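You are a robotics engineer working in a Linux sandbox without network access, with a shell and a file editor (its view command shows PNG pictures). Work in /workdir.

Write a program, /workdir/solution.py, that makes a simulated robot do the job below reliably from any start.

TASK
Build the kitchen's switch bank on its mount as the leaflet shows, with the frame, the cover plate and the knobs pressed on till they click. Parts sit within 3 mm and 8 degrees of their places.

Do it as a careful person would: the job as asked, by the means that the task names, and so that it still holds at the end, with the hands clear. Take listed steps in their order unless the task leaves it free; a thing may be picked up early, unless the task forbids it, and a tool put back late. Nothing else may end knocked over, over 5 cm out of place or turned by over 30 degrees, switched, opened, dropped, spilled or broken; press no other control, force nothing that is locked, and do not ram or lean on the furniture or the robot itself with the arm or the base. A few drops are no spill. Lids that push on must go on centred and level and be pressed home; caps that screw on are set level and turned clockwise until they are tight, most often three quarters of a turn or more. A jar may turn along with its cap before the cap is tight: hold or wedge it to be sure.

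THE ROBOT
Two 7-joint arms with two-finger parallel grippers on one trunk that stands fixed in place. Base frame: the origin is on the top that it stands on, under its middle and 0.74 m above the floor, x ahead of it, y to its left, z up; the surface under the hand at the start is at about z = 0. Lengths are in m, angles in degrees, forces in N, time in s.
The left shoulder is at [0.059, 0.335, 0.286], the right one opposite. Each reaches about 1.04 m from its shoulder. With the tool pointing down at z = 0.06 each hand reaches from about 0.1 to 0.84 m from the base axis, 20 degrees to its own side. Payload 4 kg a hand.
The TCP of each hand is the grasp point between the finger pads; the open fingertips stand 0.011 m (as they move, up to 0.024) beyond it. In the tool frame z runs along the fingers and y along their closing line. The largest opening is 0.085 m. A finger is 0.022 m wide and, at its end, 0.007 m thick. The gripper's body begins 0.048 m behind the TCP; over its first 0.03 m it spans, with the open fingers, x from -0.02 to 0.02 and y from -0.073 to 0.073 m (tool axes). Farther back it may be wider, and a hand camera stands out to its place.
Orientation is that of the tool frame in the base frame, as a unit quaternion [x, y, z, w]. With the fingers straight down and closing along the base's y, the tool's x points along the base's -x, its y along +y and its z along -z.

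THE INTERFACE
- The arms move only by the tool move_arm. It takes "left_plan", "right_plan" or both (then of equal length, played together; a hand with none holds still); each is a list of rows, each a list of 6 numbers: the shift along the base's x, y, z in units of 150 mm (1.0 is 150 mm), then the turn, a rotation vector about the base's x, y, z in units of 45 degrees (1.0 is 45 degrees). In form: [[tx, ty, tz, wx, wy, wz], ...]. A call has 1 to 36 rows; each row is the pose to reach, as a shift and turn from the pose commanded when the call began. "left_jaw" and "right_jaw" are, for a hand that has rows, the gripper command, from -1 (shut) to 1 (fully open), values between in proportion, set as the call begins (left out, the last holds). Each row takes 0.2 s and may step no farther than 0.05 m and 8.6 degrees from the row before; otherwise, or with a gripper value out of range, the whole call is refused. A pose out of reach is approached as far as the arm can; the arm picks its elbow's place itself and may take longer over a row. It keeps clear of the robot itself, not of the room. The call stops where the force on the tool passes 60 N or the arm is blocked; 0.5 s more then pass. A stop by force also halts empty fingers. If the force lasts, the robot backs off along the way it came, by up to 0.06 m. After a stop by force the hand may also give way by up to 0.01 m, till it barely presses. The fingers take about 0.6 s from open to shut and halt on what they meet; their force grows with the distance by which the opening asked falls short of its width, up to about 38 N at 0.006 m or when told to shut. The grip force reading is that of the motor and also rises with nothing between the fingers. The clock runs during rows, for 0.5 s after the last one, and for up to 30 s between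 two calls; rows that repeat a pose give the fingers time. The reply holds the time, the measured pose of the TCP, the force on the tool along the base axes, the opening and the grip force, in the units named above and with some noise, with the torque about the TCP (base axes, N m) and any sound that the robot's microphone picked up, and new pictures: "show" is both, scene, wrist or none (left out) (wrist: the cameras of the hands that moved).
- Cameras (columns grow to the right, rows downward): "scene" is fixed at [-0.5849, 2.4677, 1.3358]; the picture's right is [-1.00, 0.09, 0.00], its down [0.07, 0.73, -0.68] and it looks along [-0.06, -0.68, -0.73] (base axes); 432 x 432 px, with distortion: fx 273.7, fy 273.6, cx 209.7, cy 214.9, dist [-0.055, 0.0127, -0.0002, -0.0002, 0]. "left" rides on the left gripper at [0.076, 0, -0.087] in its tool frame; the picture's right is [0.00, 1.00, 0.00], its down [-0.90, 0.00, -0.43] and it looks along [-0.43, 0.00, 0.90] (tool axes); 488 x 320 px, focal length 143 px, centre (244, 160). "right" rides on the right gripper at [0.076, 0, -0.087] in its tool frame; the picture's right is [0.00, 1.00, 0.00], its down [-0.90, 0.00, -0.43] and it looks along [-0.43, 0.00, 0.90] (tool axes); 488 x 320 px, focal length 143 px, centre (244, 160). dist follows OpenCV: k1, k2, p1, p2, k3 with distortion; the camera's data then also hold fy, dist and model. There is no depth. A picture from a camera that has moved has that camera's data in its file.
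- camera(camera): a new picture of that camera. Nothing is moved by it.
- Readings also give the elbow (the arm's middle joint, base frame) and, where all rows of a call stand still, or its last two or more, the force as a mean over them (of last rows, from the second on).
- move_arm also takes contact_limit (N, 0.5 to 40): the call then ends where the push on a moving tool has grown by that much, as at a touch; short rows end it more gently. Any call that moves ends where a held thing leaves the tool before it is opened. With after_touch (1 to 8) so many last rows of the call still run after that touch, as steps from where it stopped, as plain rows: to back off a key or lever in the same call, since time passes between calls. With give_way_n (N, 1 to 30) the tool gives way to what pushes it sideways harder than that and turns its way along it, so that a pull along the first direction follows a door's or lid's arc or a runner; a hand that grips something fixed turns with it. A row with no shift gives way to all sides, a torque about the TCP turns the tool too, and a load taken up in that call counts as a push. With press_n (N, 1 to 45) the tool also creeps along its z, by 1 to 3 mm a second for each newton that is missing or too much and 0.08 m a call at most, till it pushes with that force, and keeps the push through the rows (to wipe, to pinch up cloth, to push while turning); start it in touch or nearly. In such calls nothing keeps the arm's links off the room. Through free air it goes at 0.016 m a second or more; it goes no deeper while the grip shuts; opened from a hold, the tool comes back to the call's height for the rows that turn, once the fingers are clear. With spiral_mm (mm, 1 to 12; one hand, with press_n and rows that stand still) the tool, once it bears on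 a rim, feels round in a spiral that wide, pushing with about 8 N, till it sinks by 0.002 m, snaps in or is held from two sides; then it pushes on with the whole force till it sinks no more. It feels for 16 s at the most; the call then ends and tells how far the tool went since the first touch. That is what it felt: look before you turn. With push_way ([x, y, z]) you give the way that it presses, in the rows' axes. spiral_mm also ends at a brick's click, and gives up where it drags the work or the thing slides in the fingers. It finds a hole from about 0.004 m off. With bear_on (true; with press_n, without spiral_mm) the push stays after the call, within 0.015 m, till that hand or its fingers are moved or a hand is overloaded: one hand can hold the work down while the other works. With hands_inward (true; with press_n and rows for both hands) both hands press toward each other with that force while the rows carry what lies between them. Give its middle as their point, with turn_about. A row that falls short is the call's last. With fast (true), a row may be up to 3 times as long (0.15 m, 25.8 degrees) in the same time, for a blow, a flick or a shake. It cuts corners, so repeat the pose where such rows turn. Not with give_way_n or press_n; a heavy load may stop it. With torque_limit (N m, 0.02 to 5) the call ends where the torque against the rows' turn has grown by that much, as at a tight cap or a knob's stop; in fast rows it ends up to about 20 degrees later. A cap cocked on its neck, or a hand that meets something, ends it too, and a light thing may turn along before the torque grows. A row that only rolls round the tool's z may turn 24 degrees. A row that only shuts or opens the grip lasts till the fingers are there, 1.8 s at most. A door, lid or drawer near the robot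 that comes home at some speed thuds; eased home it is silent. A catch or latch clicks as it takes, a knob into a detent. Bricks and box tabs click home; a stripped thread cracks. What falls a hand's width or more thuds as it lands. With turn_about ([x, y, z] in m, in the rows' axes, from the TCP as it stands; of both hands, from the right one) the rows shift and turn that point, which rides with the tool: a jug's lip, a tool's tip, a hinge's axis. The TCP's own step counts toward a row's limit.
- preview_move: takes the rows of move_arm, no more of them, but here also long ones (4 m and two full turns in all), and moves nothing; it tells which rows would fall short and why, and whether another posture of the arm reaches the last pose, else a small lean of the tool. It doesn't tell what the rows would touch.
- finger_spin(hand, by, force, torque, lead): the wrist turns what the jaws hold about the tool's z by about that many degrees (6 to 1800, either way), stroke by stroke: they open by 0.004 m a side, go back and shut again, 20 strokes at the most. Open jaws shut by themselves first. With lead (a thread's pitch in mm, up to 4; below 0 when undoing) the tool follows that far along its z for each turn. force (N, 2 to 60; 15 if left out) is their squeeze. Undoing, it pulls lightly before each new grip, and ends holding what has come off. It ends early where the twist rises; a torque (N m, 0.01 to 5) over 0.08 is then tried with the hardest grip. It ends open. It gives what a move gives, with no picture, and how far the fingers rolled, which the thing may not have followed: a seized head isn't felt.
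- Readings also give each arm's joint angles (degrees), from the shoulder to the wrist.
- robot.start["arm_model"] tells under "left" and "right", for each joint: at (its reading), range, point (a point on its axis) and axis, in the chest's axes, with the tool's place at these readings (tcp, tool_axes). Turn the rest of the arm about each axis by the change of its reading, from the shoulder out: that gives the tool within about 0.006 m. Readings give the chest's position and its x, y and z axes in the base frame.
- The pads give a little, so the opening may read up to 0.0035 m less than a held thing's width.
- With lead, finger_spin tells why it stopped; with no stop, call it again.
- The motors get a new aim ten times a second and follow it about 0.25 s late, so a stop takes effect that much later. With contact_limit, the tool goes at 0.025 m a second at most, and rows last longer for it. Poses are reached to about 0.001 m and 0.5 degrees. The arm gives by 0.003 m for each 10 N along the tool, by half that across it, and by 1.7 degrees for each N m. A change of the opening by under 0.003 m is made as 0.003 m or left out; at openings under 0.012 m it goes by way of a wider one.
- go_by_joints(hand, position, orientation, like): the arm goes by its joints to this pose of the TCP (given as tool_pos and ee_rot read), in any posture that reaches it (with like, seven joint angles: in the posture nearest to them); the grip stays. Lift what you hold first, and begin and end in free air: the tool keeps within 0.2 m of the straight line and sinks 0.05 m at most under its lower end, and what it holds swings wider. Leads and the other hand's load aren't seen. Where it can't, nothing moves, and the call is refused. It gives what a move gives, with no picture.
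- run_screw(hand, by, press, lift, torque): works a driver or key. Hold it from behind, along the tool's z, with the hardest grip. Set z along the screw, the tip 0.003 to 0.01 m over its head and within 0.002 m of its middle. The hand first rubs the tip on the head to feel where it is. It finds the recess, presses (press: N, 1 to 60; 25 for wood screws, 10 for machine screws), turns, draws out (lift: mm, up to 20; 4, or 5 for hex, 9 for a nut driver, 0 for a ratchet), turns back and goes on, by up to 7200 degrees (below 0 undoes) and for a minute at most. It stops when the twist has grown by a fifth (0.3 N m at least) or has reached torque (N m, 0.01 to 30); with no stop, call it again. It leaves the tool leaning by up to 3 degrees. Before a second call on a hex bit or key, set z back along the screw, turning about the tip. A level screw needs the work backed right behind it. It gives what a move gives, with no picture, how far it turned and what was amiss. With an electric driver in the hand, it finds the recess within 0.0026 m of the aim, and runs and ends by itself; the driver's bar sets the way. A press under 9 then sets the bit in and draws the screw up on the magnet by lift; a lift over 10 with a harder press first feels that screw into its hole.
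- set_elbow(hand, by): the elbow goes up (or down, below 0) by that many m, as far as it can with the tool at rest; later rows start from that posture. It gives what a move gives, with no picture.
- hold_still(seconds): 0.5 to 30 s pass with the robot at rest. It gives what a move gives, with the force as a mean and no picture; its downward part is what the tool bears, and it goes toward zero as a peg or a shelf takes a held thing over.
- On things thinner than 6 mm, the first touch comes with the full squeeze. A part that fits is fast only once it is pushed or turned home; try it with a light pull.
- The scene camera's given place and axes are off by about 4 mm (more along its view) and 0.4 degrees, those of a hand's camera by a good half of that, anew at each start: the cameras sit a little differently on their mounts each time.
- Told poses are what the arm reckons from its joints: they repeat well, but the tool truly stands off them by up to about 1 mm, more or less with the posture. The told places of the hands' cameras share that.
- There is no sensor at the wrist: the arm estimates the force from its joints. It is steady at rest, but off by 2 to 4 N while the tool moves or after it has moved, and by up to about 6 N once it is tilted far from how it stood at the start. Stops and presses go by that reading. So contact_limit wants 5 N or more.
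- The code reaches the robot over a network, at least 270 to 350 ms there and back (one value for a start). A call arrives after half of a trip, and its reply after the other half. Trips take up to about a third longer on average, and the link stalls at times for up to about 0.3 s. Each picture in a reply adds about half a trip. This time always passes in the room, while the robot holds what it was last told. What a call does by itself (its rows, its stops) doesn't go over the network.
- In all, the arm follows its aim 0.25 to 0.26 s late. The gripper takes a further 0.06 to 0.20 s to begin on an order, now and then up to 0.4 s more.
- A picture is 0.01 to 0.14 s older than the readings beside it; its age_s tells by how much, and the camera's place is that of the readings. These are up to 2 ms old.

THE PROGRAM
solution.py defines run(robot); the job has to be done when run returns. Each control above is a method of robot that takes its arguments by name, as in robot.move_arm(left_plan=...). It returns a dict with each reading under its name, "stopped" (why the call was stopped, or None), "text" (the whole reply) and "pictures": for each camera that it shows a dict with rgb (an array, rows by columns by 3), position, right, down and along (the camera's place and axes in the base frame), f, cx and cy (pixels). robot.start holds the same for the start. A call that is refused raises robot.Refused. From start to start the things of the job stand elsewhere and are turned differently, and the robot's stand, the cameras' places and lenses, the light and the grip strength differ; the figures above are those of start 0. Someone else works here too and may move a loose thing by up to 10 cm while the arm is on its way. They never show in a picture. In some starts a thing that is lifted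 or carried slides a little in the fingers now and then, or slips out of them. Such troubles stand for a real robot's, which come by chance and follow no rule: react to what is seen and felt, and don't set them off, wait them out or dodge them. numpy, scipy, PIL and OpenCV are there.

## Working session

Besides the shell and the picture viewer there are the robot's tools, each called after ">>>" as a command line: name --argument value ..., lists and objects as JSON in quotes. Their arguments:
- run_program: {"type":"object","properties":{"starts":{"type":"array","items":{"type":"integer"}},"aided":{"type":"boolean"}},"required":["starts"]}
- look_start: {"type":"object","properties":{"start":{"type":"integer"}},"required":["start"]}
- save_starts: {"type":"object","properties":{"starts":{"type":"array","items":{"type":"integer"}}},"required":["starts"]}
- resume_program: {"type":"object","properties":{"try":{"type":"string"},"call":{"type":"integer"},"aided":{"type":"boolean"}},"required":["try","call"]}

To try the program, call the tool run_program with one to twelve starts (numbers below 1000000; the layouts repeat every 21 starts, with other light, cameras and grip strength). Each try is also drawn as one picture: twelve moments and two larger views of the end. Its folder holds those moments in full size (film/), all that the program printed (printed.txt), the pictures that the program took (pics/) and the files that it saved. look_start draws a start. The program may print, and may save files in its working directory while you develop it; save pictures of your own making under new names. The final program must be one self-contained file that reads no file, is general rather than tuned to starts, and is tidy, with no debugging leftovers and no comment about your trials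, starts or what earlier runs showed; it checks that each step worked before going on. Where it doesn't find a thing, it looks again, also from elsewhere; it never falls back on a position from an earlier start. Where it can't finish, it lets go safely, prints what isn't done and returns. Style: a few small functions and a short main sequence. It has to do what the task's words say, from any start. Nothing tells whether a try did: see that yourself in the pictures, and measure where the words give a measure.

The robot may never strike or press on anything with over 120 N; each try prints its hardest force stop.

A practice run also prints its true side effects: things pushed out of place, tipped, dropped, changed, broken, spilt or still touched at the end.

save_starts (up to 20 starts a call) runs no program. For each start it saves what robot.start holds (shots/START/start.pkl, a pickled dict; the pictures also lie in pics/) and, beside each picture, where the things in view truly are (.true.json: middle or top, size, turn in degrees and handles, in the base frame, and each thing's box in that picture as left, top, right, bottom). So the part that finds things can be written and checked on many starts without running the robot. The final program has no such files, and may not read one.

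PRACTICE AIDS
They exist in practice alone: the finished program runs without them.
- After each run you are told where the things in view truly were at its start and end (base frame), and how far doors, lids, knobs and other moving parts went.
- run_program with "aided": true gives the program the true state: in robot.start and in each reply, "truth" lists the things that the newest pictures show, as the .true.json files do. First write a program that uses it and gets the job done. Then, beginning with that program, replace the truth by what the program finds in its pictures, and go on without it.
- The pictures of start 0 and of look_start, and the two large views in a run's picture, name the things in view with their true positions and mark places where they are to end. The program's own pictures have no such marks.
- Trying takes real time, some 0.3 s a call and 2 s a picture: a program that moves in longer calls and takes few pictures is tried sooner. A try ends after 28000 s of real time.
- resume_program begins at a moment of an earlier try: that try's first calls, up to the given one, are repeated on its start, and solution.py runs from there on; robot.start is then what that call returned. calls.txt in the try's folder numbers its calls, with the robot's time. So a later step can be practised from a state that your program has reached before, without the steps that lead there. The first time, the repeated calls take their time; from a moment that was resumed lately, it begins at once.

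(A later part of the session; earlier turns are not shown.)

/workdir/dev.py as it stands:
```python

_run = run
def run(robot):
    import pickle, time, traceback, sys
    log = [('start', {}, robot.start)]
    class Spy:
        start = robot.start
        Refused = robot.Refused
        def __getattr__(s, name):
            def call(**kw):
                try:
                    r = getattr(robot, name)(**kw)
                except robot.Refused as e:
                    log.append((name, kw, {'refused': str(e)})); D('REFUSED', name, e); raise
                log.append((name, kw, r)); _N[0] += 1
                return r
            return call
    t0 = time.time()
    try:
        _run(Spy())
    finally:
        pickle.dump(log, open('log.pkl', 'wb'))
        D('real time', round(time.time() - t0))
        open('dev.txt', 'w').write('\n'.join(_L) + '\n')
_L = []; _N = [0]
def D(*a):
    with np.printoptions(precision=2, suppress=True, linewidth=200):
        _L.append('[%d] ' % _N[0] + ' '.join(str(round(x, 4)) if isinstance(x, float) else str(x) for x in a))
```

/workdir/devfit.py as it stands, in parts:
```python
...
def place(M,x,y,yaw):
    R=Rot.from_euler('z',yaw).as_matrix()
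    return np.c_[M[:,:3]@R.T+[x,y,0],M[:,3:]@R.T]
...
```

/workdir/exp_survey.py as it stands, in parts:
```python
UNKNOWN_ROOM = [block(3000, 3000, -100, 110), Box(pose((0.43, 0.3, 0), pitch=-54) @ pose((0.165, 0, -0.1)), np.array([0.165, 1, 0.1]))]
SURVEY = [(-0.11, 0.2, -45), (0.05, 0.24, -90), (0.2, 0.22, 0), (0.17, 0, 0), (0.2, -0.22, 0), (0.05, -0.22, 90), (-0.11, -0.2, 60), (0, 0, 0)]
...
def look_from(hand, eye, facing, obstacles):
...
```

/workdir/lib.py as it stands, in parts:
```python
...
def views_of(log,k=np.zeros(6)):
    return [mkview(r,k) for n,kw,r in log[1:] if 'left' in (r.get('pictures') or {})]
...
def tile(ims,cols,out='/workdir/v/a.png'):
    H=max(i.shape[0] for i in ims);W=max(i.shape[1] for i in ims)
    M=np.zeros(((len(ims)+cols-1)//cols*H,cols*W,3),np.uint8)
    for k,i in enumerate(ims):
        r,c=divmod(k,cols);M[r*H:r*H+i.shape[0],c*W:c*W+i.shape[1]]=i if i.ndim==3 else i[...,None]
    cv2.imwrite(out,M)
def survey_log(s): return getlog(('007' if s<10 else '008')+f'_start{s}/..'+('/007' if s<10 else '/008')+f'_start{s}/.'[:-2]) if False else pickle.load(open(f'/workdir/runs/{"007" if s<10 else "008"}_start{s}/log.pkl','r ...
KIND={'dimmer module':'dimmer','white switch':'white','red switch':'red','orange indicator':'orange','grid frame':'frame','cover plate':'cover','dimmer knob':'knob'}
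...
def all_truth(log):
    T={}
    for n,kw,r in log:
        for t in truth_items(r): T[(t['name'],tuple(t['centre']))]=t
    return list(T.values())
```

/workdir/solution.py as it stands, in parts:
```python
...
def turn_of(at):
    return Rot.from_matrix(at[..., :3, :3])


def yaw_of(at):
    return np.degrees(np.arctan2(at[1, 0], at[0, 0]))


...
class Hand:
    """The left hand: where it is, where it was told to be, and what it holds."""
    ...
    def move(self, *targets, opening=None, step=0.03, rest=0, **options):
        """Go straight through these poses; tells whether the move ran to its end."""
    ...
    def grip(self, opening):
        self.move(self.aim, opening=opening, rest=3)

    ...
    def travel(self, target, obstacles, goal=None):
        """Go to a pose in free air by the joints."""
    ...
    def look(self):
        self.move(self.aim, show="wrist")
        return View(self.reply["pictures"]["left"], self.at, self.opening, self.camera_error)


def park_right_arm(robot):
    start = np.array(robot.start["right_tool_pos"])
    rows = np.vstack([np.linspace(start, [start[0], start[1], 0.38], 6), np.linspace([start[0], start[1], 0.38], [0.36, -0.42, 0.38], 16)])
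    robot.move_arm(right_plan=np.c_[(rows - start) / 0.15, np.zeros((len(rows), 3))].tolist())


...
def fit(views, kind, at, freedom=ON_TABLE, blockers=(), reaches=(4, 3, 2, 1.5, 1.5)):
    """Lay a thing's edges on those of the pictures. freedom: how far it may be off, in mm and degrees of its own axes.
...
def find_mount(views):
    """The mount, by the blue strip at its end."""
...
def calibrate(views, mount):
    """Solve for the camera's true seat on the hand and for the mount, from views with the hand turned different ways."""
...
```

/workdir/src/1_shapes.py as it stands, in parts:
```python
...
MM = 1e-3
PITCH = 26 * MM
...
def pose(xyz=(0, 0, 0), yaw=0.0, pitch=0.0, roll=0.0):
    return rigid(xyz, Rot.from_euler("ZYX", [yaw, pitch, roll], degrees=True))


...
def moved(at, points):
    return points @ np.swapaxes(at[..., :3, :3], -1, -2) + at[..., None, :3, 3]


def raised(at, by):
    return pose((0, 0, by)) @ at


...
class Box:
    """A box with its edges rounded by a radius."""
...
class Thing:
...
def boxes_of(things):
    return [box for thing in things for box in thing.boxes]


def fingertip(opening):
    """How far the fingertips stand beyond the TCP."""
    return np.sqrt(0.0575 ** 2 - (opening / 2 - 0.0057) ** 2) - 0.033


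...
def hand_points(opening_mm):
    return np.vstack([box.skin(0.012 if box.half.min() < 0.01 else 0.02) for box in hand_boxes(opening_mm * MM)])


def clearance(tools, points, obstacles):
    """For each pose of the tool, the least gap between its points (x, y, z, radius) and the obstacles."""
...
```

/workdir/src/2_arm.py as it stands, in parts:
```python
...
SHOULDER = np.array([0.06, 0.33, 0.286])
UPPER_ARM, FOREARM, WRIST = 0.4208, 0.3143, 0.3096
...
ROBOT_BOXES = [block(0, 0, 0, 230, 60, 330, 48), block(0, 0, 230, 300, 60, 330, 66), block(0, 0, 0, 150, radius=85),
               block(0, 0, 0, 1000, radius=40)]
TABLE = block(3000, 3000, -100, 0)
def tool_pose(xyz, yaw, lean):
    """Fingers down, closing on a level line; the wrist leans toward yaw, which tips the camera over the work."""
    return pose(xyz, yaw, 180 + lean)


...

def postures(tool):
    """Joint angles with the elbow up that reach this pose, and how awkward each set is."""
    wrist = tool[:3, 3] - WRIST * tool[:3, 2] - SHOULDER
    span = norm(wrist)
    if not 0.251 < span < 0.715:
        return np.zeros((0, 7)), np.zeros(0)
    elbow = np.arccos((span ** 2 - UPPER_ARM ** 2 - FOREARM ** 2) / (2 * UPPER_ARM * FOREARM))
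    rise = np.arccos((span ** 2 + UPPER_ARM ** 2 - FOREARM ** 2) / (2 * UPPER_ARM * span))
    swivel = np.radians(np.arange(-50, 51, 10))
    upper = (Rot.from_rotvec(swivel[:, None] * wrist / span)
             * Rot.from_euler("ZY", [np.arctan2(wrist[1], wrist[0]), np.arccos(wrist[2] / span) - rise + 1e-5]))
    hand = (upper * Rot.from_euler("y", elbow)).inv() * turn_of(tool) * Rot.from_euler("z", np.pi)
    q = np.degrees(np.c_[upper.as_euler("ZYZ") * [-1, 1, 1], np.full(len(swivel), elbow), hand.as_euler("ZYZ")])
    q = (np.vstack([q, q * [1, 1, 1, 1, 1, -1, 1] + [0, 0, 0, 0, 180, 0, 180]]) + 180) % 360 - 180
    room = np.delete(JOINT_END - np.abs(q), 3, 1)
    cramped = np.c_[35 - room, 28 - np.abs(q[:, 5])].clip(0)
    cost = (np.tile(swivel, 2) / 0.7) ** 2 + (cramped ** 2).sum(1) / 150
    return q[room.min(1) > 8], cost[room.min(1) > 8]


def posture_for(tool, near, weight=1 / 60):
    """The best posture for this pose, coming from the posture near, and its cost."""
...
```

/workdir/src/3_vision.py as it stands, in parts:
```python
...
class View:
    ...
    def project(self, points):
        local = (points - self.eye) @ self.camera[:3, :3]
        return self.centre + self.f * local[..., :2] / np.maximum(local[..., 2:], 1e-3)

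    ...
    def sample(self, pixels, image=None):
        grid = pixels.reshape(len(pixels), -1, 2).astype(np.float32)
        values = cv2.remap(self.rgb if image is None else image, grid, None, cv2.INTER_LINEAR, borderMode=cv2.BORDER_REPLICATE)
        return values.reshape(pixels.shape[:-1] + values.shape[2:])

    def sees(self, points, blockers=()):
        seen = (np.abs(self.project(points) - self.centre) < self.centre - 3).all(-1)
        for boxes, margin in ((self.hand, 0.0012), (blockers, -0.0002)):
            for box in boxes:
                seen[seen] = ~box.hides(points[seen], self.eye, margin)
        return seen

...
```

View /workdir/v/a.png

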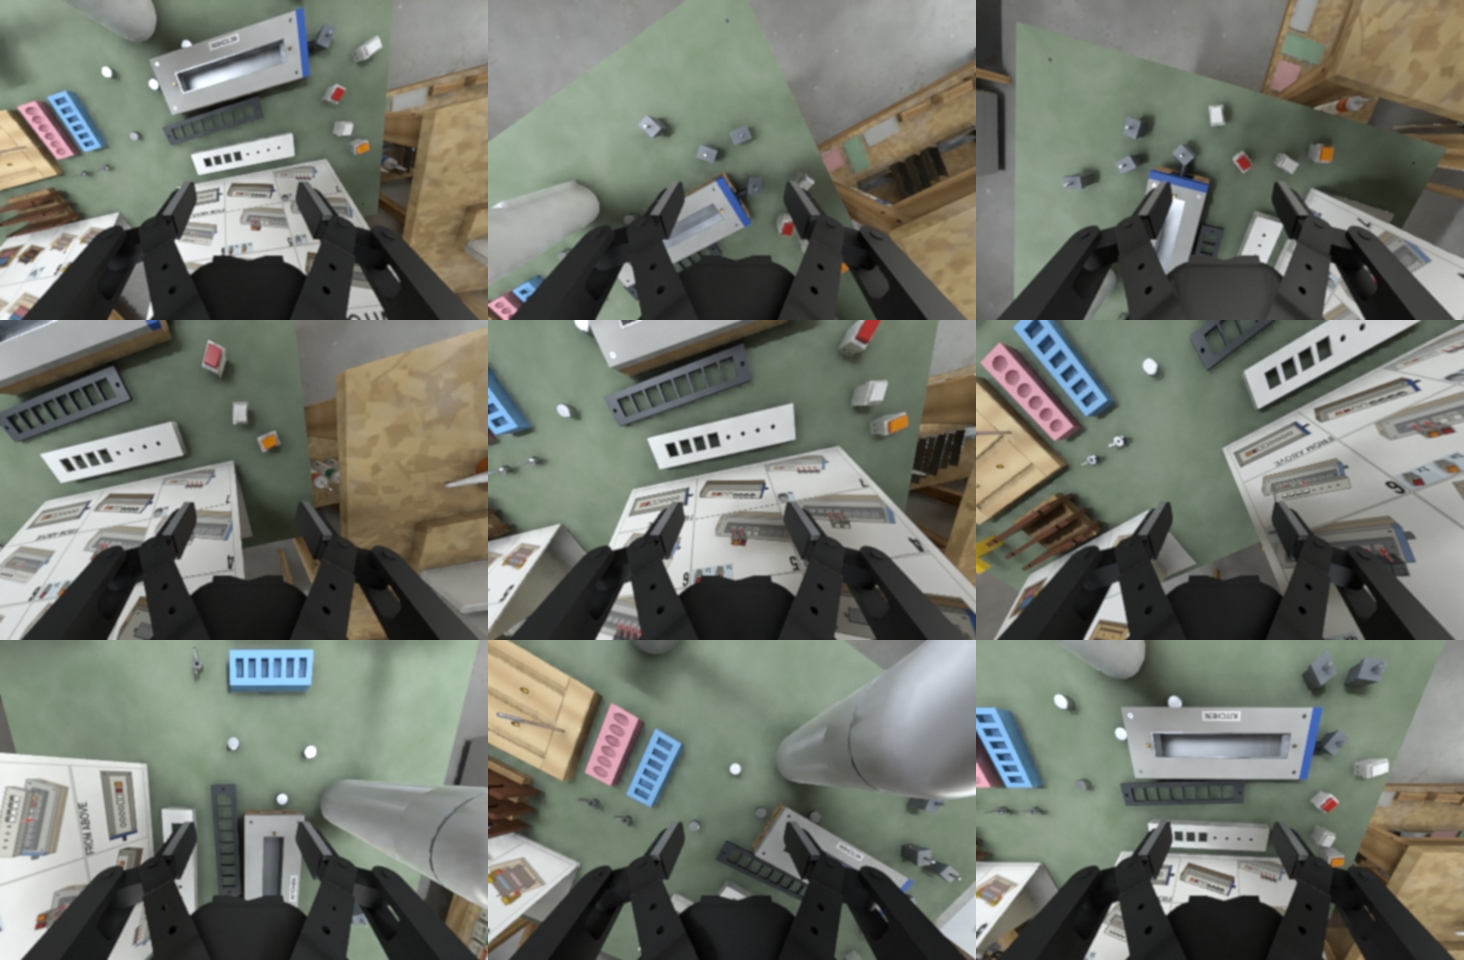

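```bash
cd /workdir; python3 - <<'EOF'
from lib import *
ims=[]
for s in range(20):
    log=survey_log(s); V=views_of(log)
    T=all_truth(log)
    L=[t for t in T if t['name']=='switch leaflet'][0]
    if s==0: print(L)
    at=pose((*L['centre'][:2],0),L['yaw']+90)@pose((-0.193/2,0,0),pitch=-54)
    u,w=np.meshgrid(np.linspace(0.33,0,200),np.linspace(0.21,-0.21,260),indexing='ij')
    P=moved(at,np.c_[u.ravel(),w.ravel(),0*u.ravel()])
    best=np.zeros(len(P));out=np.zeros((len(P),3))
    for v in V:
        sc=v.sees(P)*((v.eye-P)@at[:3,2]).clip(0)/((P-v.eye)@v.camera[:3,2]).clip(.01)**3
        px=v.project(P).reshape(200,260,2); c=v.sample(px).reshape(-1,3)
        m=sc>best; out[m]=c[m]; best[m]=sc[m]
    im=out.reshape(200,260,3)[:,:,::-1].astype(np.uint8).copy()
    im=cv2.resize(im,None,fx=1.5,fy=1.5,interpolation=cv2.INTER_CUBIC)
    cv2.putText(im,str(s),(2,14),0,.5,(0,0,255));ims.append(im)
tile(ims,5)
EOF
```

```text
{'name': 'switch leaflet', 'centre': [0.606, 0.35, 0.133], 'size': [0.42, 0.193, 0.265], 'yaw': -92.0, 'tilt': 0, 'foot_top_z': [0.0, 0.265]}
```

View /workdir/v/a.png

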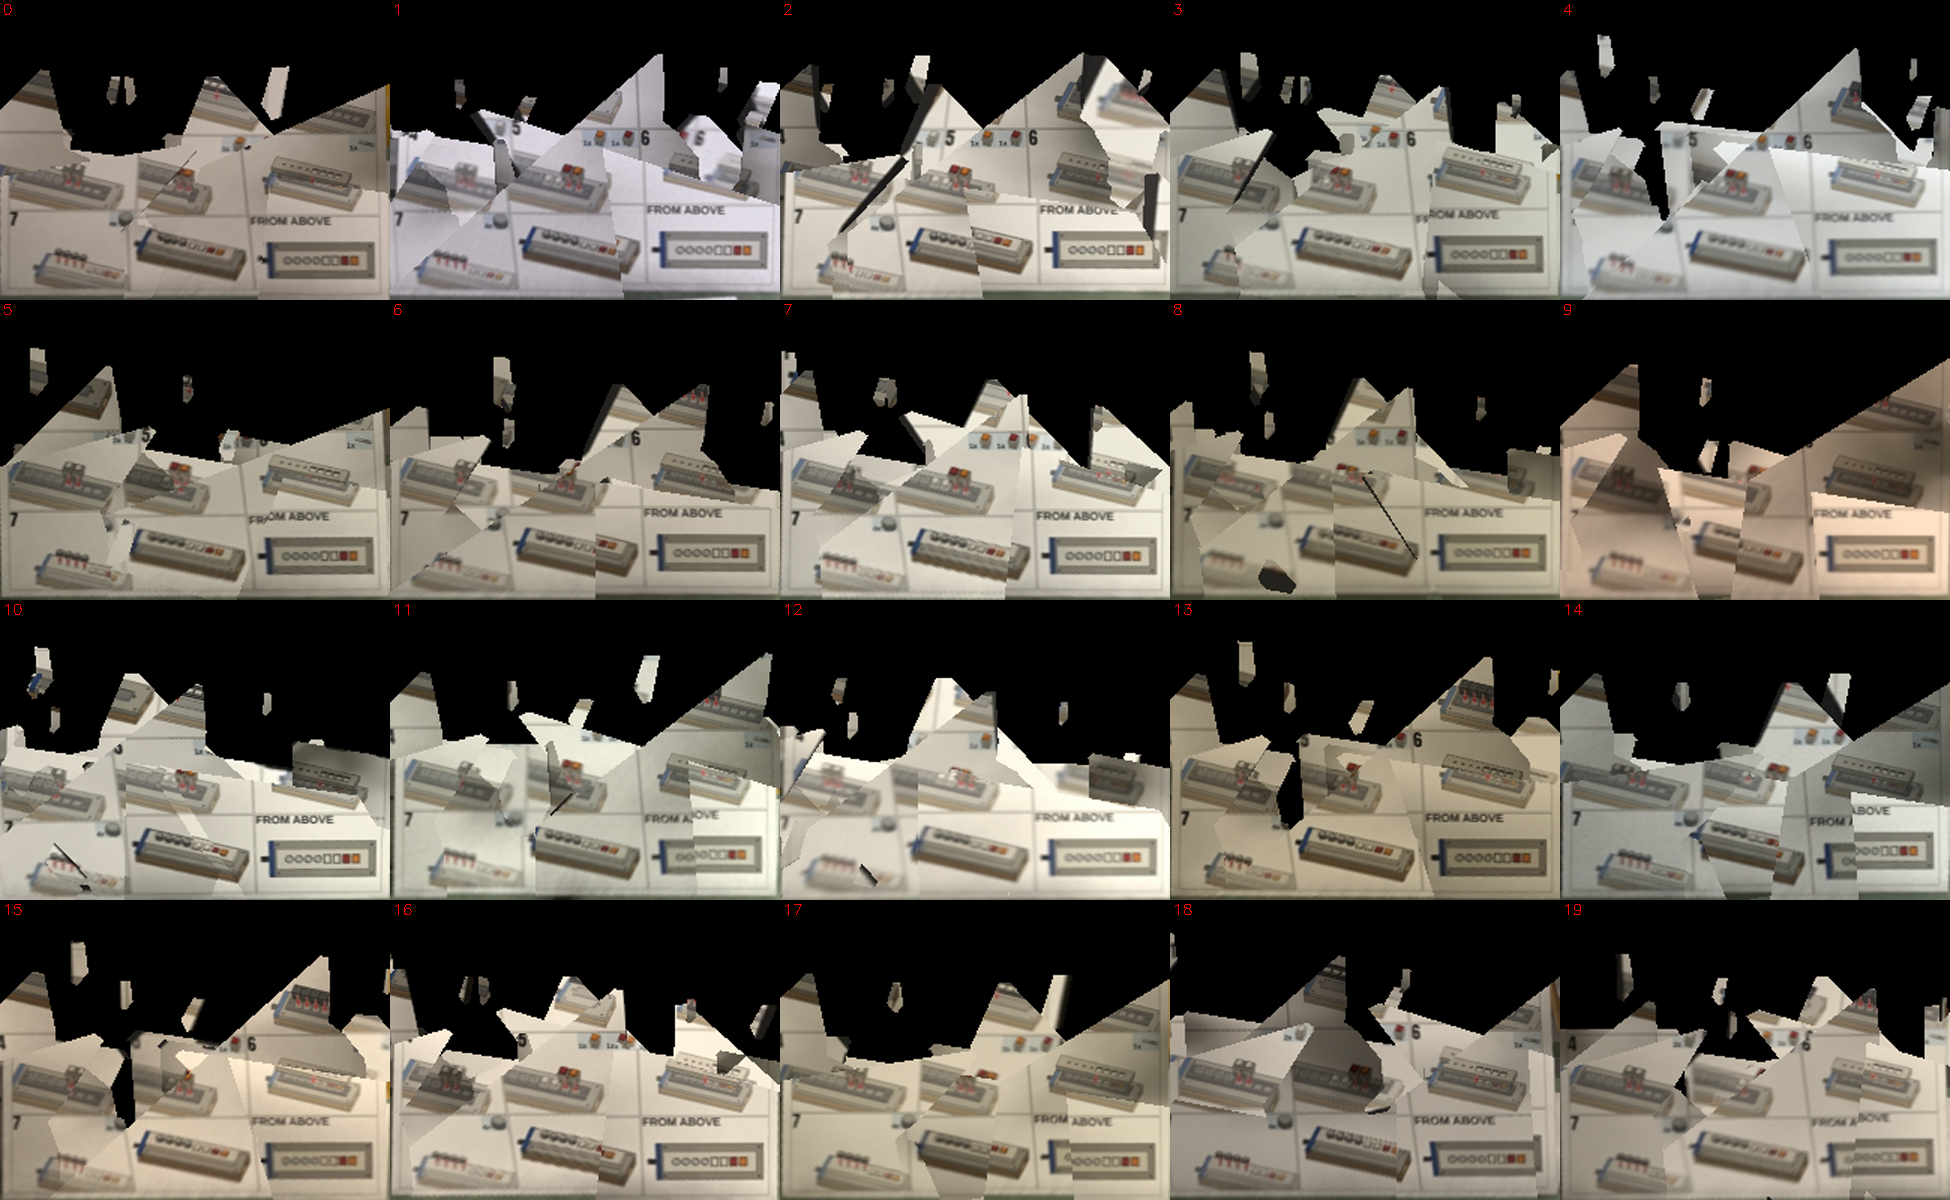

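```bash
cd /workdir
sed -i '/^def survey_log/c\def survey_log(s): return pickle.load(open(f"/workdir/runs/{7 if s<10 else 8:03d}_start{s}/log.pkl","rb"))' lib.py
cat > src/5_grasp.py <<'EOF'


# ---------------------------------------------------------------- choosing a grasp

HOVER = 0.055
LEANS = range(-18, 61, 6)


@dataclass(eq=False)
class Grasp:
    """The tool's pose in the thing's frame, the thing's width there, and the opening that passes over it."""
    tool: np.ndarray
    width: float
    opening: float
    cost: float


def pinch(yaw, width, spare, lowest, band, leans=LEANS, cost=0.0):
    """Grasps with the pads' lowest corner at a height and their touch on a band of the thing centred; sizes in mm."""
    pad = np.array(list(product(np.linspace(-11, 11, 23), [0], np.linspace(-37, 0, 38)))) * MM + (0, 0, fingertip(width * MM))
    grasps = []
    for lean in leans:
        points = moved(tool_pose((0, 0, 0), 0, lean), pad)
        z = lowest * MM - points[:, 2].min()
        touch = points[(points[:, 2] + z > band[0] * MM) & (points[:, 2] + z < band[1] * MM)]
        grasps.append(Grasp(pose(yaw=yaw) @ tool_pose((-touch[:, 0].mean(), 0, z), 0, lean), width * MM, (width + spare) * MM,
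                            cost + ((lean - 15) / 15) ** 2))
    return grasps


MODULE_GRASPS = pinch(0, 32, 14, 18, (23, 31)) + pinch(90, 24, 14, 18, (23, 31), cost=2)
GRASPS = {
    "frame": pinch(0, 55, 15, 1.5, (0, 8), range(0, 25, 6)) + pinch(90, 48, 14, 1.5, (0, 8), cost=6),
    "cover": pinch(90, 57, 14, 4, (0, 21)) + pinch(-90, 57, 14, 4, (0, 21)),
    "knob": pinch(0, 21, 14, 2.5, (0, 14)),
    "dimmer": MODULE_GRASPS, "white": MODULE_GRASPS, "red": MODULE_GRASPS, "orange": MODULE_GRASPS,
}
SYMMETRY = {"cover": [0], "knob": range(0, 360, 15)}


@dataclass(eq=False)
class Stand:
    """Where the tool takes or leaves a thing, and the arm's posture over that place."""
    tool: np.ndarray
    joints: np.ndarray
    cost: float


def stands(kind, at, grasp, obstacles, near):
    """The ways of coming straight down with this grasp on a thing at this pose, the best first."""
    found = []
    for turn in SYMMETRY.get(kind, (0, 180)):
        tool = at @ pose(yaw=turn) @ grasp.tool
        path = [raised(tool, height) for height in np.linspace(0, HOVER, 5)]
        if all(in_reach(step) for step in path):
            gap = min(clearance(path, hand_points(round(grasp.opening / MM)), obstacles).min(),
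                      clearance(path[:1], hand_points(round(grasp.width / MM)), obstacles).min() + 2 * MM)
            joints, cost = posture_for(path[-1], near, 1 / 150) if gap > 0.5 * MM else (None, 0)
            if joints is not None:
                found.append(Stand(tool, joints, cost + posture_for(tool, joints, 1 / 30)[1] + max(0, 6 - gap / MM) ** 2 / 3))
    return sorted(found, key=lambda stand: stand.cost)
EOF
python3 - <<'EOF'
import re
p='/workdir/src/2_arm.py'; s=open(p).read()
s=s.replace('''def postures(tool):
    """Joint angles with the elbow up that reach this pose, and how awkward each set is."""
    wrist = tool[:3, 3] - WRIST * tool[:3, 2] - SHOULDER
    span = norm(wrist)
    if not 0.251 < span < 0.715:
        return np.zeros((0, 7)), np.zeros(0)
''','''def wrist_of(tool):
    return tool[:3, 3] - WRIST * tool[:3, 2] - SHOULDER


def in_reach(tool):
    return 0.251 < norm(wrist_of(tool)) < 0.715


def postures(tool):
    """Joint angles with the elbow up that reach this pose, and how awkward each set is."""
    if not in_reach(tool):
        return np.zeros((0, 7)), np.zeros(0)
    wrist = wrist_of(tool)
    span = norm(wrist)
''')
open(p,'w').write(s)
EOF
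cat > t_plan.py <<'EOF'
from lib import *
import time,sys
def scene_of(s):
    log=survey_log(s); T=all_truth(log)
    import re
    txt=open(f'/workdir/runs/{7 if s<10 else 8:03d}_start{s}/dev.txt').read()
    m=re.search(r'cal \[(.*?)\] \[(.*?)\] \[(.*?)\]',txt); k=np.r_[np.array(m[1].split(),float)*MM,np.radians(np.array(m[2].split(),float))]
    c=np.array(m[3].split(),float); mount=pose((round(c[0]/5)*.005,round(c[1]/10)*.01,0))
    things=[Thing(KIND[t['name']],pose((*t['centre'][:2],0),t['yaw']+(90 if KIND[t['name']] in('frame','cover') else 0))) for t in T if t['name'] in KIND]
    fixed=[]
    for t in T:
        if 'leaflet' in t['name']:
            fixed.append(Box(pose((*t['centre'][:2],0),t['yaw']+90)@pose((-0.193/2,0,0),pitch=-54)@pose((0.165,0,-0.05)),np.array([.165,.21,.05])))
        elif t['name'] not in KIND: fixed.append(Box(pose(t['centre'],t['yaw']),np.array(t['size'])/2))
    return log,k,mount,things,fixed
def goals(mount):
    y=(3.5-np.arange(8))*PITCH
    return [('frame',mount@pose((0,0,.04)))]+[(k,mount@pose((0,yy,.025),90)) for k,yy in zip(['dimmer']*4+['white']*2+['red','orange'],y)]+[('cover',mount@pose((0,0,.04)))]+[('knob',mount@pose((0,yy,.062))) for yy in y[:4]]
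if __name__=='__main__':
  for s in range(20):
    log,k,mount,things,fixed=scene_of(s)
    built=[Thing('mount',mount)]; near=np.array([0,20,0,110,0,60,0.]); t0=time.time(); out=[]
    for kind,G in goals(mount):
        best=(np.inf,)
        Gs=raised(G,.005) if kind in('dimmer','white','red','orange') else G
        for g in GRASPS[kind]:
            B=stands(kind,Gs,g,boxes_of(built+things)+fixed+ROBOT_BOXES+[TABLE],near)
            if not B: continue
            for t in things:
                if t.kind==kind:
                    A=stands(kind,t.at,g,boxes_of(built+[u for u in things if u is not t])+fixed+ROBOT_BOXES+[TABLE],B[0].joints)
                    if A and g.cost+A[0].cost+B[0].cost<best[0]: best=(g.cost+A[0].cost+B[0].cost,t,g)
        if len(best)>1:
            lean=np.degrees(np.arcsin(best[2].tool[2,0]))
            out.append(f'{kind[0]}{best[2].width*1e3:.0f}/{lean:.0f}:{best[0]:.0f}'); things.remove(best[1])
        else:
            t=[t for t in things if t.kind==kind][0]; out.append(f'**{kind}{t.at[:2,3]}'); things.remove(t)
        built.append(Thing(kind,G))
    print(s,mount[:2,3],' '.join(out),round(time.time()-t0),flush=True)
EOF
timeout 550 python3 t_plan.py
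```

```text
0 [0.26 0.34] f55/12:10 d32/6:10 d32/12:10 d32/18:11 d32/24:13 w32/30:12 **white[0.17 0.33] r32/18:10 o32/18:10 c57/30:4 k21/12:5 k21/12:6 k21/12:6 k21/60:16 24
1 [0.21 0.39] f55/18:8 d32/12:9 d32/12:10 d32/18:10 d32/24:13 w32/30:11 **white[0.14 0.44] r32/42:14 o32/36:15 c57/30:6 k21/12:6 k21/12:6 k21/18:7 k21/30:9 18
2 [0.21 0.29] f55/18:8 d32/30:11 d32/36:13 d32/42:17 d32/36:15 w32/30:11 w32/24:13 r32/18:11 o32/12:11 c57/30:4 k21/24:7 k21/24:8 k21/30:9 **knob[0.08 0.02] 14
3 [0.26 0.49] f55/12:7 d32/12:9 d32/12:9 d32/12:9 **dimmer[0.18 0.58] w32/-0:10 w32/6:10 r32/6:10 o32/18:9 c57/18:3 k21/12:5 k21/18:6 k21/18:6 k21/36:10 24
4 [0.21 0.49] f55/12:8 d32/6:9 d32/6:9 d32/6:10 d32/30:15 w32/12:9 w32/12:10 r32/18:12 o32/24:11 c57/12:3 k21/12:6 k21/24:8 k21/42:10 **knob[0.14 0.41] 22
5 [0.26 0.39] f55/12:8 d32/12:9 d32/12:9 d32/6:10 d32/18:10 w32/42:15 w32/42:15 r32/30:11 o32/24:12 c57/18:3 k21/12:5 k21/12:5 k21/12:6 k21/18:7 23
6 [0.26 0.54] f55/6:7 d32/6:8 d32/12:9 d32/-0:9 d32/-0:11 w32/6:9 **white[0.19 0.71] r32/12:11 o32/18:9 c57/12:3 k21/12:5 k21/18:6 k21/18:6 k21/24:7 30
7 [0.26 0.44] f55/18:7 d32/12:9 d32/12:9 d32/-0:10 **dimmer[0.18 0.55] w32/18:9 w32/18:9 r32/18:9 o32/24:11 c57/18:3 k21/12:5 k21/12:6 k21/24:7 k21/18:7 24
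8 [0.26 0.54] f55/18:7 d32/6:8 d32/12:9 d32/6:9 d32/12:10 w32/12:9 **white[0.18 0.59] r32/12:9 o32/6:10 c57/12:2 k21/12:5 k21/6:5 k21/18:6 k21/18:6 29
9 [0.26 0.34] f55/18:9 d32/18:9 d32/12:9 d32/30:13 d32/36:16 w32/30:14 w32/24:12 r32/18:11 o32/18:11 c57/30:4 k21/12:5 k21/12:5 k21/12:7 **knob[0.19 0.4 ] 21
10 [0.26 0.54] f55/12:6 d32/6:8 d32/12:9 d32/-0:9 d32/-6:10 w32/12:9 **white[0.19 0.56] r32/12:9 o32/12:10 c57/12:2 k21/18:5 k21/12:6 k21/18:6 k21/30:9 28
11 [0.21 0.34] f55/18:10 d32/18:9 d32/24:10 d32/30:12 **dimmer[0.13 0.24] w32/42:15 w32/36:15 r32/30:11 o32/24:12 c57/42:7 k21/24:6 k21/18:7 k21/24:8 **knob[0.27 0.47] 17
12 [0.26 0.54] f55/12:7 d32/6:8 d32/12:9 d32/12:9 d32/12:11 w32/12:9 w32/12:9 r32/6:9 o32/6:10 c57/12:3 k21/12:5 k21/18:6 k21/18:6 k21/18:7 27
13 [0.21 0.49] f55/12:7 d32/6:9 d32/6:9 d32/12:9 d32/12:11 w32/12:10 **white[0.13 0.53] r32/18:9 o32/24:11 c57/12:3 k21/12:5 k21/18:6 k21/24:8 k21/18:8 24
14 [0.26 0.34] f55/12:9 d32/18:9 d32/12:10 d32/18:11 d32/30:12 w32/30:12 w32/36:15 r32/36:13 o32/12:9 c57/30:5 k21/12:5 k21/12:6 k21/12:6 k21/12:7 25
15 [0.21 0.49] f55/18:7 d32/6:9 d32/18:10 d32/12:11 **dimmer[0.28 0.62] w32/12:10 w32/12:10 r32/18:11 o32/24:10 c57/12:3 k21/12:6 k21/24:8 k21/42:12 k21/48:14 21
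16 [0.26 0.44] f55/12:8 d32/-0:9 d32/-0:10 d32/-0:10 d32/6:10 w32/18:9 w32/12:10 r32/18:9 o32/24:11 c57/18:4 k21/12:5 k21/30:8 k21/30:8 k21/30:9 23
17 [0.26 0.34] f55/18:9 d32/18:9 d32/18:10 d32/36:14 d32/36:14 w32/30:11 w32/24:10 r32/18:10 o32/18:11 c57/30:6 k21/12:5 k21/12:6 k21/12:7 k21/18:7 22
18 [0.21 0.34] f55/18:10 d32/18:11 d32/24:12 d32/30:13 d32/36:15 w32/54:25 **white[0.05 0.42] r32/30:12 o32/24:13 c57/42:7 k21/18:7 k21/24:8 k21/24:12 k21/48:14 16
19 [0.26 0.44] f55/12:8 d32/12:9 d32/12:9 d32/-0:10 d32/42:16 w32/18:9 **white[0.18 0.47] r32/18:9 o32/24:12 c57/18:3 k21/12:5 k21/12:5 k21/12:6 k21/12:6 30
```

```bash
cd /workdir; cat > exp_build.py <<'EOF'

KIND={'dimmer module':'dimmer','white switch':'white','red switch':'red','orange indicator':'orange','grid frame':'frame','cover plate':'cover','dimmer knob':'knob'}
def goals(mount):
    y=(3.5-np.arange(8))*PITCH
    return [('frame',mount@pose((0,0,.04)))]+[(k,mount@pose((0,yy,.025),90)) for k,yy in zip(['dimmer']*4+['white']*2+['red','orange'],y)]+[('cover',mount@pose((0,0,.04)))]+[('knob',mount@pose((0,yy,.062))) for yy in y[:4]]
def six(T): return np.r_[T[:3,3]*1e3, turn_of(T).as_rotvec(degrees=True)]
def say(hand, what):
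    r=hand.reply
    D(what, 'tcp', np.array(r['left_tool_pos'])*1e3, 'F', r['left_ft_force'], 'w', r['left_grip_width'], 'stop', r['stopped'], {k:v for k,v in r.items() if 'sound' in k}, r['text'][-150:] if ('click' in r['text'] or r['stopped']) else '')
def run(robot):
    hand = Hand(robot); park_right_arm(robot)
    room = UNKNOWN_ROOM + ROBOT_BOXES
    T = {}
    def tr():
        for t in hand.reply.get('truth', []): T[(t['name'], tuple(t['centre']))] = t
    views = look_from(hand, np.array([0.28, 0.5, 0.36]), 0, room); tr()
    mount = find_mount(views)
    for x, y, yaw in SURVEY:
        views += look_from(hand, np.r_[mount[:2, 3] + (x, y), 0.28], yaw, room); tr()
    hand.camera_error, mount = calibrate(views, mount)
    D('cal', hand.camera_error, six(mount))
    things=[Thing(KIND[t['name']],pose((*t['centre'][:2],0),t['yaw']+(90 if KIND[t['name']] in('frame','cover') else 0))) for t in T.values() if t['name'] in KIND]
    fixed=ROBOT_BOXES+[TABLE]
    for t in T.values():
        if 'leaflet' in t['name']:
            fixed.append(Box(pose((*t['centre'][:2],0),t['yaw']+90)@pose((-0.193/2,0,0),pitch=-54)@pose((0.165,0,-0.05)),np.array([.165,.21,.05])))
        elif t['name'] not in KIND: fixed.append(Box(pose(t['centre'],t['yaw']),np.array(t['size'])/2))
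    built=[Thing('mount',mount)]
    for kind,G in goals(mount):
        best=(np.inf,)
        drop = .004 if kind in('dimmer','white','red','orange') else 0
        for g in GRASPS[kind]:
            B=stands(kind,raised(G,drop),g,boxes_of(built+things)+fixed,hand.joints)
            if not B: continue
            for t in things:
                if t.kind==kind:
                    A=stands(kind,t.at,g,boxes_of(built+[u for u in things if u is not t])+fixed,B[0].joints)
                    if A and g.cost+A[0].cost+B[0].cost<best[0]: best=(g.cost+A[0].cost+B[0].cost,t,g,A[0],B[0])
        if len(best)==1: D('NO GRASP',kind); continue
        _,t,g,A,B=best
        D('==',kind,six(t.at),'width',g.width,'lean',np.degrees(np.arcsin(g.tool[2,0])))
        hand.grip(g.opening)
        hand.travel(raised(A.tool,HOVER),boxes_of(built+things)+fixed,A.joints)
        things.remove(t)
        at,share=fit([hand.look()],kind,t.at,(5,5,.3,.2,.2,5),boxes_of(built+things))
        D('refit',six(inv(t.at)@at),share)
        at=pose((*at[:2,3],0),yaw_of(at if kind!='knob' else t.at))
        tool=at@inv(t.at)@A.tool
        hand.move(raised(tool,HOVER))
        hand.move(tool,contact_limit=8); say(hand,'down')
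        hand.grip(0); say(hand,'shut')
        hold=inv(hand.at)@at
        h0,share=fit([hand.look()],kind,at,(3,3,.3,.5,.5,3),boxes_of(built+things)); D('held0',six(inv(at)@h0),share)
        hold=inv(hand.at)@h0
        hand.load=Thing(kind,hold)
        hand.move(raised(tool,HOVER))
        hand.travel(raised(B.tool,HOVER),boxes_of(built+things)+fixed,posture_for(raised(B.tool,HOVER),hand.joints)[0])
        G2=B.tool@inv(g.tool)
        for height in (0.028 if drop else 0.016, 0.021 if drop else 0.012):
            v=hand.look()
            h1,share=fit([v],kind,hand.at@hold,(3,3,3,3,3,3)); D('held1',six(inv(hand.at@hold)@h1),share)
            h1,share=fit([v],kind,hand.at@hold,(1,1,.3,.5,.5,1)); D('held2',six(inv(hand.at@hold)@h1),share)
            ref=built[1] if drop else built[0] if kind!='knob' else [b for b in built if b.kind=='cover'][0]
            m1,share=fit([v],ref.kind,ref.at,(2,2,.3,.2,.2,.5),Thing(kind,h1).boxes+boxes_of(built[built.index(ref)+1:])); D('ref',six(inv(ref.at)@m1),share)
            want=m1@inv(ref.at)@G2
            want=pose((*want[:2,3],G2[2,3]),yaw_of(want))
            if kind=='knob': h1=pose(h1[:3,3],yaw_of(want))
            tool=want@inv(inv(hand.at)@h1)
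            hand.move(raised(tool,height),rest=1)
        hand.look()
        ok=hand.move(tool,contact_limit=8); say(hand,'insert'); D('left',six(inv(tool)@hand.at), (hand.at[2,3]-tool[2,3])*1e3)
        hand.look()
        if not drop:
            hand.move(hand.at,rest=10,press_n=25,push_way=[0,0,-1]); say(hand,'press'); D(hand.reply['text']); D((hand.at[2,3]-tool[2,3])*1e3)
            hand.look()
        hand.grip(g.opening); hand.load=None; say(hand,'open')
        hand.move(raised(hand.at,HOVER))
        v=hand.look()
        h1,share=fit([v],kind,G2,(3,3,3,3,3,3),boxes_of(built[1:]) if drop else ()); D('placed',six(inv(G)@h1),share)
        D([ (u['name'],u['centre'],u['yaw'],u['tilt']) for u in hand.reply['truth'] if KIND.get(u['name'])==kind and norm(np.array(u['centre'][:2])-G[:2,3])<.015])
        built.append(Thing(kind,G))
EOF
sed -n '/^UNKNOWN_ROOM/,/^def run/p' exp_survey.py | grep -v '^def run' | grep -v "D('view'" > exp_look.py
cat src/*.py exp_look.py exp_build.py dev.py > solution.py
```

```text
(no output)
```

>>> run_program --starts '[12]' --aided true

```text
start 12: the program ran to its end; ended at 615 s after 301 calls; force stops 0; side effects: none; picture: runs/009_start12/film.png
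truly, at the start (base frame, m): dimmer module middle [0.123, 0.55, 0.022], turned -121.0 degrees; dimmer module middle [0.309, 0.772, 0.022], turned 108.0 degrees; dimmer module middle [0.479, 0.794, 0.022], turned 13.0 degrees; dimmer module middle [0.41, 0.796, 0.022], turned -30.0 degrees; white switch middle [0.371, 0.723, 0.019], turned -17.0 degrees; white switch middle [0.355, 0.83, 0.019], turned -119.0 degrees; red switch middle [0.421, 0.735, 0.019], turned -100.0 degrees; orange indicator middle [0.126, 0.801, 0.019], turned 96.0 degrees; grid frame middle [0.357, 0.496, 0.004], turned -93.0 degrees; cover plate middle [0.45, 0.482, 0.01], turned -84.0 degrees; dimmer knob middle [0.181, 0.223, 0.007], turned -107.0 degrees; dimmer knob middle [0.316, 0.334, 0.007], turned -162.0 degrees; dimmer knob middle [0.385, 0.308, 0.007], turned 11.0 degrees; dimmer knob middle [0.271, 0.271, 0.007], turned 128.0 degrees; wing nut middle [0.385, 0.075, 0.01], turned -90.0 degrees; wing nut middle [0.385, 0.145, 0.01], turned -90.0 degrees
truly, at the end (base frame, m): dimmer module middle [0.256, 0.632, 0.048], turned -90.0 degrees; dimmer module middle [0.255, 0.58, 0.048], turned -90.0 degrees; dimmer module middle [0.255, 0.605, 0.048], turned -90.0 degrees; white switch middle [0.256, 0.526, 0.045], turned 90.0 degrees; white switch middle [0.254, 0.501, 0.045], turned -90.0 degrees; orange indicator middle [0.248, 0.431, 0.06], turned -146.0 degrees; grid frame middle [0.255, 0.54, 0.044], turned -90.0 degrees; cover plate middle [0.238, 0.439, 0.07], turned -107.0 degrees; dimmer knob middle [0.152, 0.575, 0.007], turned 82.0 degrees; dimmer knob middle [0.255, 0.605, 0.069], turned -113.0 degrees; dimmer knob middle [0.256, 0.632, 0.069], turned 69.0 degrees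; dimmer knob middle [0.255, 0.58, 0.069], turned -166.0 degrees; clamp block middle [0.426, -0.357, 0.027], turned 0.0 degrees; switch leaflet middle [0.611, 0.489, 0.133], turned -89.0 degrees; end board middle [0.28, -0.346, 0.028], turned 0.0 degrees; clamp block middle [0.426, -0.295, 0.027], turned 0.0 degrees
```

```bash
cd /workdir; cat runs/009_start12/dev.txt | cut -c1-420 | head -120
```

```text
[21] cal [-0.  0. -0.  0. -0.  0.] [254.88 539.64  -0.07   0.     0.    -0.03]
[21] == frame [357. 496.   0.   0.   0.  -3.] width 0.055 lean 12.0
[24] refit [-0.45 -0.11 -0.25 -0.09  0.03 -0.16] 0.5637
[26] down tcp [358.5 496.2  22.9] F [0.1, 0.5, 0.0] w 0.0703 stop None {} 
[27] shut tcp [358.6 496.2  23.2] F [1.0, -0.5, 0.6] w 0.0552 stop None {} 
[28] held0 [ 0.19 -0.14 -0.25 -0.25  0.46 -0.12] 0.7321
[31] held1 [ 0.2   0.2  -3.66 -0.16 -0.87 -0.13] 0.6423
[31] held2 [-1.52  0.96 -0.79  0.81 -0.11  0.44] 0.4495
[31] ref [-0.45 -0.24  0.2   0.    0.04 -0.13] 0.6803
[33] held1 [-1.43  0.86 -1.73  0.74 -0.94  0.33] 0.5308
[33] held2 [-1.78  1.29 -1.04  0.51 -0.06  0.25] 0.4847
[33] ref [-0.39 -0.15  0.14 -0.08 -0.   -0.05] 0.8617
[36] insert tcp [258.1 539.3  69.6] F [-0.5, 0.0, 0.5] w 0.0552 stop stopped in row 1 (left hand): the force on the tool changed by as much as was asked; the commanded pose now lies on the row's line, as far along as the tool got {}  row 1 (left hand): the force on the tool changed by as much as was asked; the commanded pose now lies on the row's line, as far along as the tool got
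[36] left [ 0.88  0.36 -4.99 -0.57 -0.06 -0.01] 5.0612
[38] press tcp [258.5 539.7  68. ] F [-3.5, -2.3, 24.2] w 0.0552 stop None {} 
[38] clock: 99.6
left_tool_pos: [0.2585, 0.5397, 0.068]
left_ee_rot: [0.005, 0.995, -0.004, -0.098]
left_ft_force: [-3.5, -2.3, 24.2]
left_mean force: [-3.44, -2.27, 23.46]
left_torque: [-0.02, 0.17, -0.08]
left_grip_width: 0.0552
left_grip_force: 29.0
left_joint angles: [-21.8, 29.5, 23.5, 126.9, -6.8, 34.4, -130.2]
left_elbow: [0.252, 0.4142, 0.6509]
right_tool_pos: [0.3597, -0.4199, 0.3796]
right_ee_rot: [0.0, 1.0, 0.001, 0.0]
right_ft_force: [-0.4, -0.9, -0.2]
right_mean force: [-0.44, -0.95, -0.18]
right_torque: [0.13, -0.07, -0.03]
right_grip_width: 0.0852
right_grip_force: 0.0
right_joint angles: [79.2, -17.8, 75.3, 94.9, 17.1, 89.8, 175.3]
right_elbow: [0.0472, -0.452, 0.688]
left joints allow a turn about the tool's z of: [360.0, -110.0]
chest position: [-0.0001, -0.0001, 0.2857]
chest axes: [[1.0, 0.0, 0.0002], [0.0, 1.0, 0.0004], [-0.0002, -0.0004, 1.0]]
[38] 3.4612
[40] open tcp [258.6 539.7  68.2] F [0.2, -0.3, -0.1] w 0.0701 stop None {} 
[42] placed [ 1.9  -0.64 -0.22 -0.2   0.27 -0.44] 0.4878
[42] [('grid frame', [0.257, 0.54, 0.048], -91.0, 2)]
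[42] == dimmer [309. 772.   0.   0.   0. 108.] width 0.032 lean 6.0
[45] refit [-0.47  0.96 -0.03 -0.02  0.01 -0.92] 0.5064
[47] down tcp [308.4 769.8  42.4] F [0.7, -0.2, 0.2] w 0.046 stop None {} 
[48] shut tcp [308.4 769.6  42.5] F [0.6, -0.5, 0.7] w 0.0319 stop None {} 
[49] held0 [-0.44  0.57 -0.04 -0.06 -0.07 -0.23] 0.4239
[52] held1 [ 0.53  0.41  2.31 -1.58 -0.21  1.03] 0.5051
[52] held2 [-0.62  0.78  0.06 -0.25 -0.11  0.09] 0.4443
[52] ref [ 1.45 -0.72  0.07  0.02 -0.01 -0.35] 0.6012
[54] held1 [-0.06 -0.94  0.2   0.72  2.42  0.22] 0.6124
[54] held2 [ 0.87 -1.04 -0.05  0.14  0.35  0.27] 0.5249
[54] ref [ 0.53 -0.98  0.25 -0.11 -0.   -0.31] 0.5837
[57] insert tcp [256.4 632.2  73.2] F [-0.4, -1.3, 4.7] w 0.0319 stop None {} 
[57] left [-0.12  0.44 -1.72  0.11  0.05 -0.27] 1.6928
[59] open tcp [256.4 632.4  73.7] F [0.7, -0.4, -0.2] w 0.046 stop None {} 
[61] placed [  -0.07   -0.94    3.86    2.36   -1.72 -179.77] 0.6826
[61] [('dimmer module', [0.256, 0.63, 0.049], -90.0, 0)]
[61] == dimmer [410. 796.   0.   0.   0. -30.] width 0.032 lean 6.0
[64] refit [-0.61 -0.8  -0.04 -0.   -0.02  0.13] 0.6674
[66] down tcp [410.3 795.1  41.7] F [-0.2, -0.2, 0.2] w 0.046 stop None {} 
[67] shut tcp [410.1 794.9  42.3] F [-0.6, -0.4, -0.2] w 0.0319 stop None {} 
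[68] held0 [-0.16 -0.69 -0.02  0.11 -0.27 -0.29] 0.5668
[71] held1 [ 2.1   0.1  -3.24  1.18  1.37  0.78] 0.5011
[71] held2 [ 0.89  0.11 -0.02  0.01  0.11 -0.08] 0.3727
[71] ref [-0.11 -0.04 -0.06  0.07  0.01 -0.12] 0.7032
[73] held1 [ 0.71  0.19  1.5  -1.08  0.81 -0.14] 0.5966
[73] held2 [ 1.5   0.56  0.12 -0.23  0.34  0.1 ] 0.5415
[73] ref [-0.06 -0.41 -0.01  0.03  0.   -0.15] 0.5943
[76] insert tcp [255.2 604.6  73.7] F [0.7, -0.2, 1.8] w 0.0319 stop stopped in row 1 (left hand): the force on the tool changed by as much as was asked; the commanded pose now lies on the row's line, as far along as the tool got {}  row 1 (left hand): the force on the tool changed by as much as was asked; the commanded pose now lies on the row's line, as far along as the tool got
[76] left [ 0.49  0.23 -2.54 -0.04 -0.05  0.1 ] 2.5759
[78] open tcp [255.2 604.6  73.7] F [0.6, 0.0, 0.2] w 0.046 stop None {} 
[80] placed [   0.52    0.48    2.01    2.43    0.76 -179.45] 0.5895
[80] [('dimmer module', [0.255, 0.606, 0.049], -90.0, 0)]
[80] == dimmer [479. 794.   0.   0.   0.  13.] width 0.032 lean -0.0
[83] refit [-0.34 -0.21 -0.03  0.01  0.01 -0.  ] 0.535
[85] down tcp [478.4 794.1  41.2] F [0.2, 0.3, 0.1] w 0.046 stop None {} 
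[86] shut tcp [478.7 794.1  41.9] F [0.3, 0.2, 0.4] w 0.0319 stop None {} 
[87] held0 [-0.46  0.31 -0.04  0.02  0.01 -0.16] 0.4575
[90] held1 [-0.75  0.63 -1.11  0.64  0.47 -0.21] 0.5064
[90] held2 [ 0.11  0.31 -0.03  0.01  0.13 -0.01] 0.468
[90] ref [-0.34 -0.03  0.01 -0.06 -0.   -0.03] 0.7579
[92] held1 [ 1.74 -0.74  0.66 -0.7  -1.85  0.43] 0.4547
[92] held2 [ 1.03 -0.44 -0.05 -0.05 -0.04 -0.03] 0.3589
[92] ref [-0.46  0.19  0.29 -0.06 -0.02 -0.17] 0.751
[95] insert tcp [255.3 579.7  72.7] F [0.3, -0.1, 1.1] w 0.0319 stop stopped in row 1 (left hand): the force on the tool changed by as much as was asked; the commanded pose now lies on the row's line, as far along as the tool got {}  row 1 (left hand): the force on the tool changed by as much as was asked; the commanded pose now lies on the row's line, as far along as the tool got
[95] left [-0.41 -0.25 -1.78  0.06  0.16 -0.27] 1.7817
[97] open tcp [255.3 579.8  72.7] F [0.0, -0.3, 0.6] w 0.0456 stop None {} 
[99] placed [ -1.49   0.34   3.3    1.7    0.15 179.71] 0.6446
[99] [('dimmer module', [0.255, 0.579, 0.049], -90.0, 0)]
[99] == dimmer [ 123.  550.    0.   -0.   -0. -121.] width 0.032 lean 12.0
[102] refit [ 0.83 -0.53 -0.   -0.    0.01 -0.81] 0.3579
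[104] down tcp [124.  552.1  43.1] F [-1.1, -1.1, -0.7] w 0.0456 stop None {} 
[105] shut tcp [123.8 552.2  43.3] F [-1.2, -1.1, -0.5] w 0.0319 stop None {} 
[106] held0 [-0.34 -0.59 -0.02  0.14  0.04 -0.01] 0.3444
[109] held1 [-0.54  0.09  0.6   0.92  1.12  0.78] 0.6711
[109] held2 [-0.37 -0.03  0.03  0.1   0.17  0.35] 0.6333
[109] ref [-0.2   0.3  -0.09 -0.15  0.01 -0.07] 0.6917
[111] held1 [-0.78  0.57 -0.88  1.01 -1.1  -0.06] 0.536
[111] held2 [-0.71  0.24 -0.01  0.17 -0.22  0.26] 0.5014
[111] ref [-0.05 -0.13  0.31 -0.05 -0.    0.02] 0.7375
[114] insert tcp [254.4 550.3  74.5] F [0.7, -0.2, 2.5] w 0.0319 stop stopped in row 1 (left hand): the force on the tool changed by as much as was asked; the commanded pose now lies on the row's line, as far along as the tool got {}  row 1 (left hand): the force on the tool changed by as much as was asked; the commanded pose now lies on the row's line, as far along as the tool got
[114] left [ 0.2   0.22 -2.24  0.04  0.08 -0.12] 2.2322
[116] open tcp [254.4 550.2  74.5] F [0.5, 0.0, 0.9] w 0.046 stop None {} 
[118] placed [ 0.26  1.71  2.11  1.15 -1.83 -0.01] 0.6873
[118] [('dimmer module', [0.254, 0.553, 0.049], 90.0, 0)]
[118] == white [371. 723.   0.   0.   0. -17.] width 0.032 lean 12.0
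[121] refit [-0.89 -0.74 -0.01  0.01 -0.01  0.28] 0.5567
[123] down tcp [366.5 723.5  43.1] F [-0.2, -0.7, 0.3] w 0.046 stop None {} 
[124] shut tcp [366.5 723.5  43.4] F [-0.4, -0.8, 0.3] w 0.0319 stop None {} 
[125] held0 [ 0.03 -0.45 -0.01  0.1   0.11 -0.13] 0.5721
[129] held1 [ 2.48 -0.21 -0.12 -1.07 -3.13 -0.12] 0.6455
[129] held2 [ 0.56 -0.77 -0.01  0.14 -0.06  0.05] 0.4793
[129] ref [-0.69  0.11  0.01 -0.04 -0.   -0.13] 0.7666
[131] held1 [1.08 1.16 2.72 2.37 0.4  0.45] 0.6432
[131] held2 [0.28 0.07 0.01 0.14 0.06 0.22] 0.5535
[131] ref [-0.98 -0.33  0.31 -0.06 -0.01 -0.11] 0.7544
[134] insert tcp [254.  522.1  74.7] F [2.7, 0.2, 0.7] w 0.0319 stop stopped in row 1 (left hand): the force on the tool changed by as much as was asked; the commanded pose now lies on the row's line, as far along as the tool got {}  row 1 (left hand): the force on the tool changed by as much as was asked; the commanded pose now lies on the row's line, as far along as the tool got
[134] left [ 0.32  0.63 -2.37 -0.13  0.09 -0.11] 2.3856
[136] open tcp [253.  522.7  74.5] F [0.8, 0.0, -0.1] w 0.046 stop None {} 
[138] placed [-0.74  1.47  3.46  0.14 -0.03 -0.43] 0.6244
```

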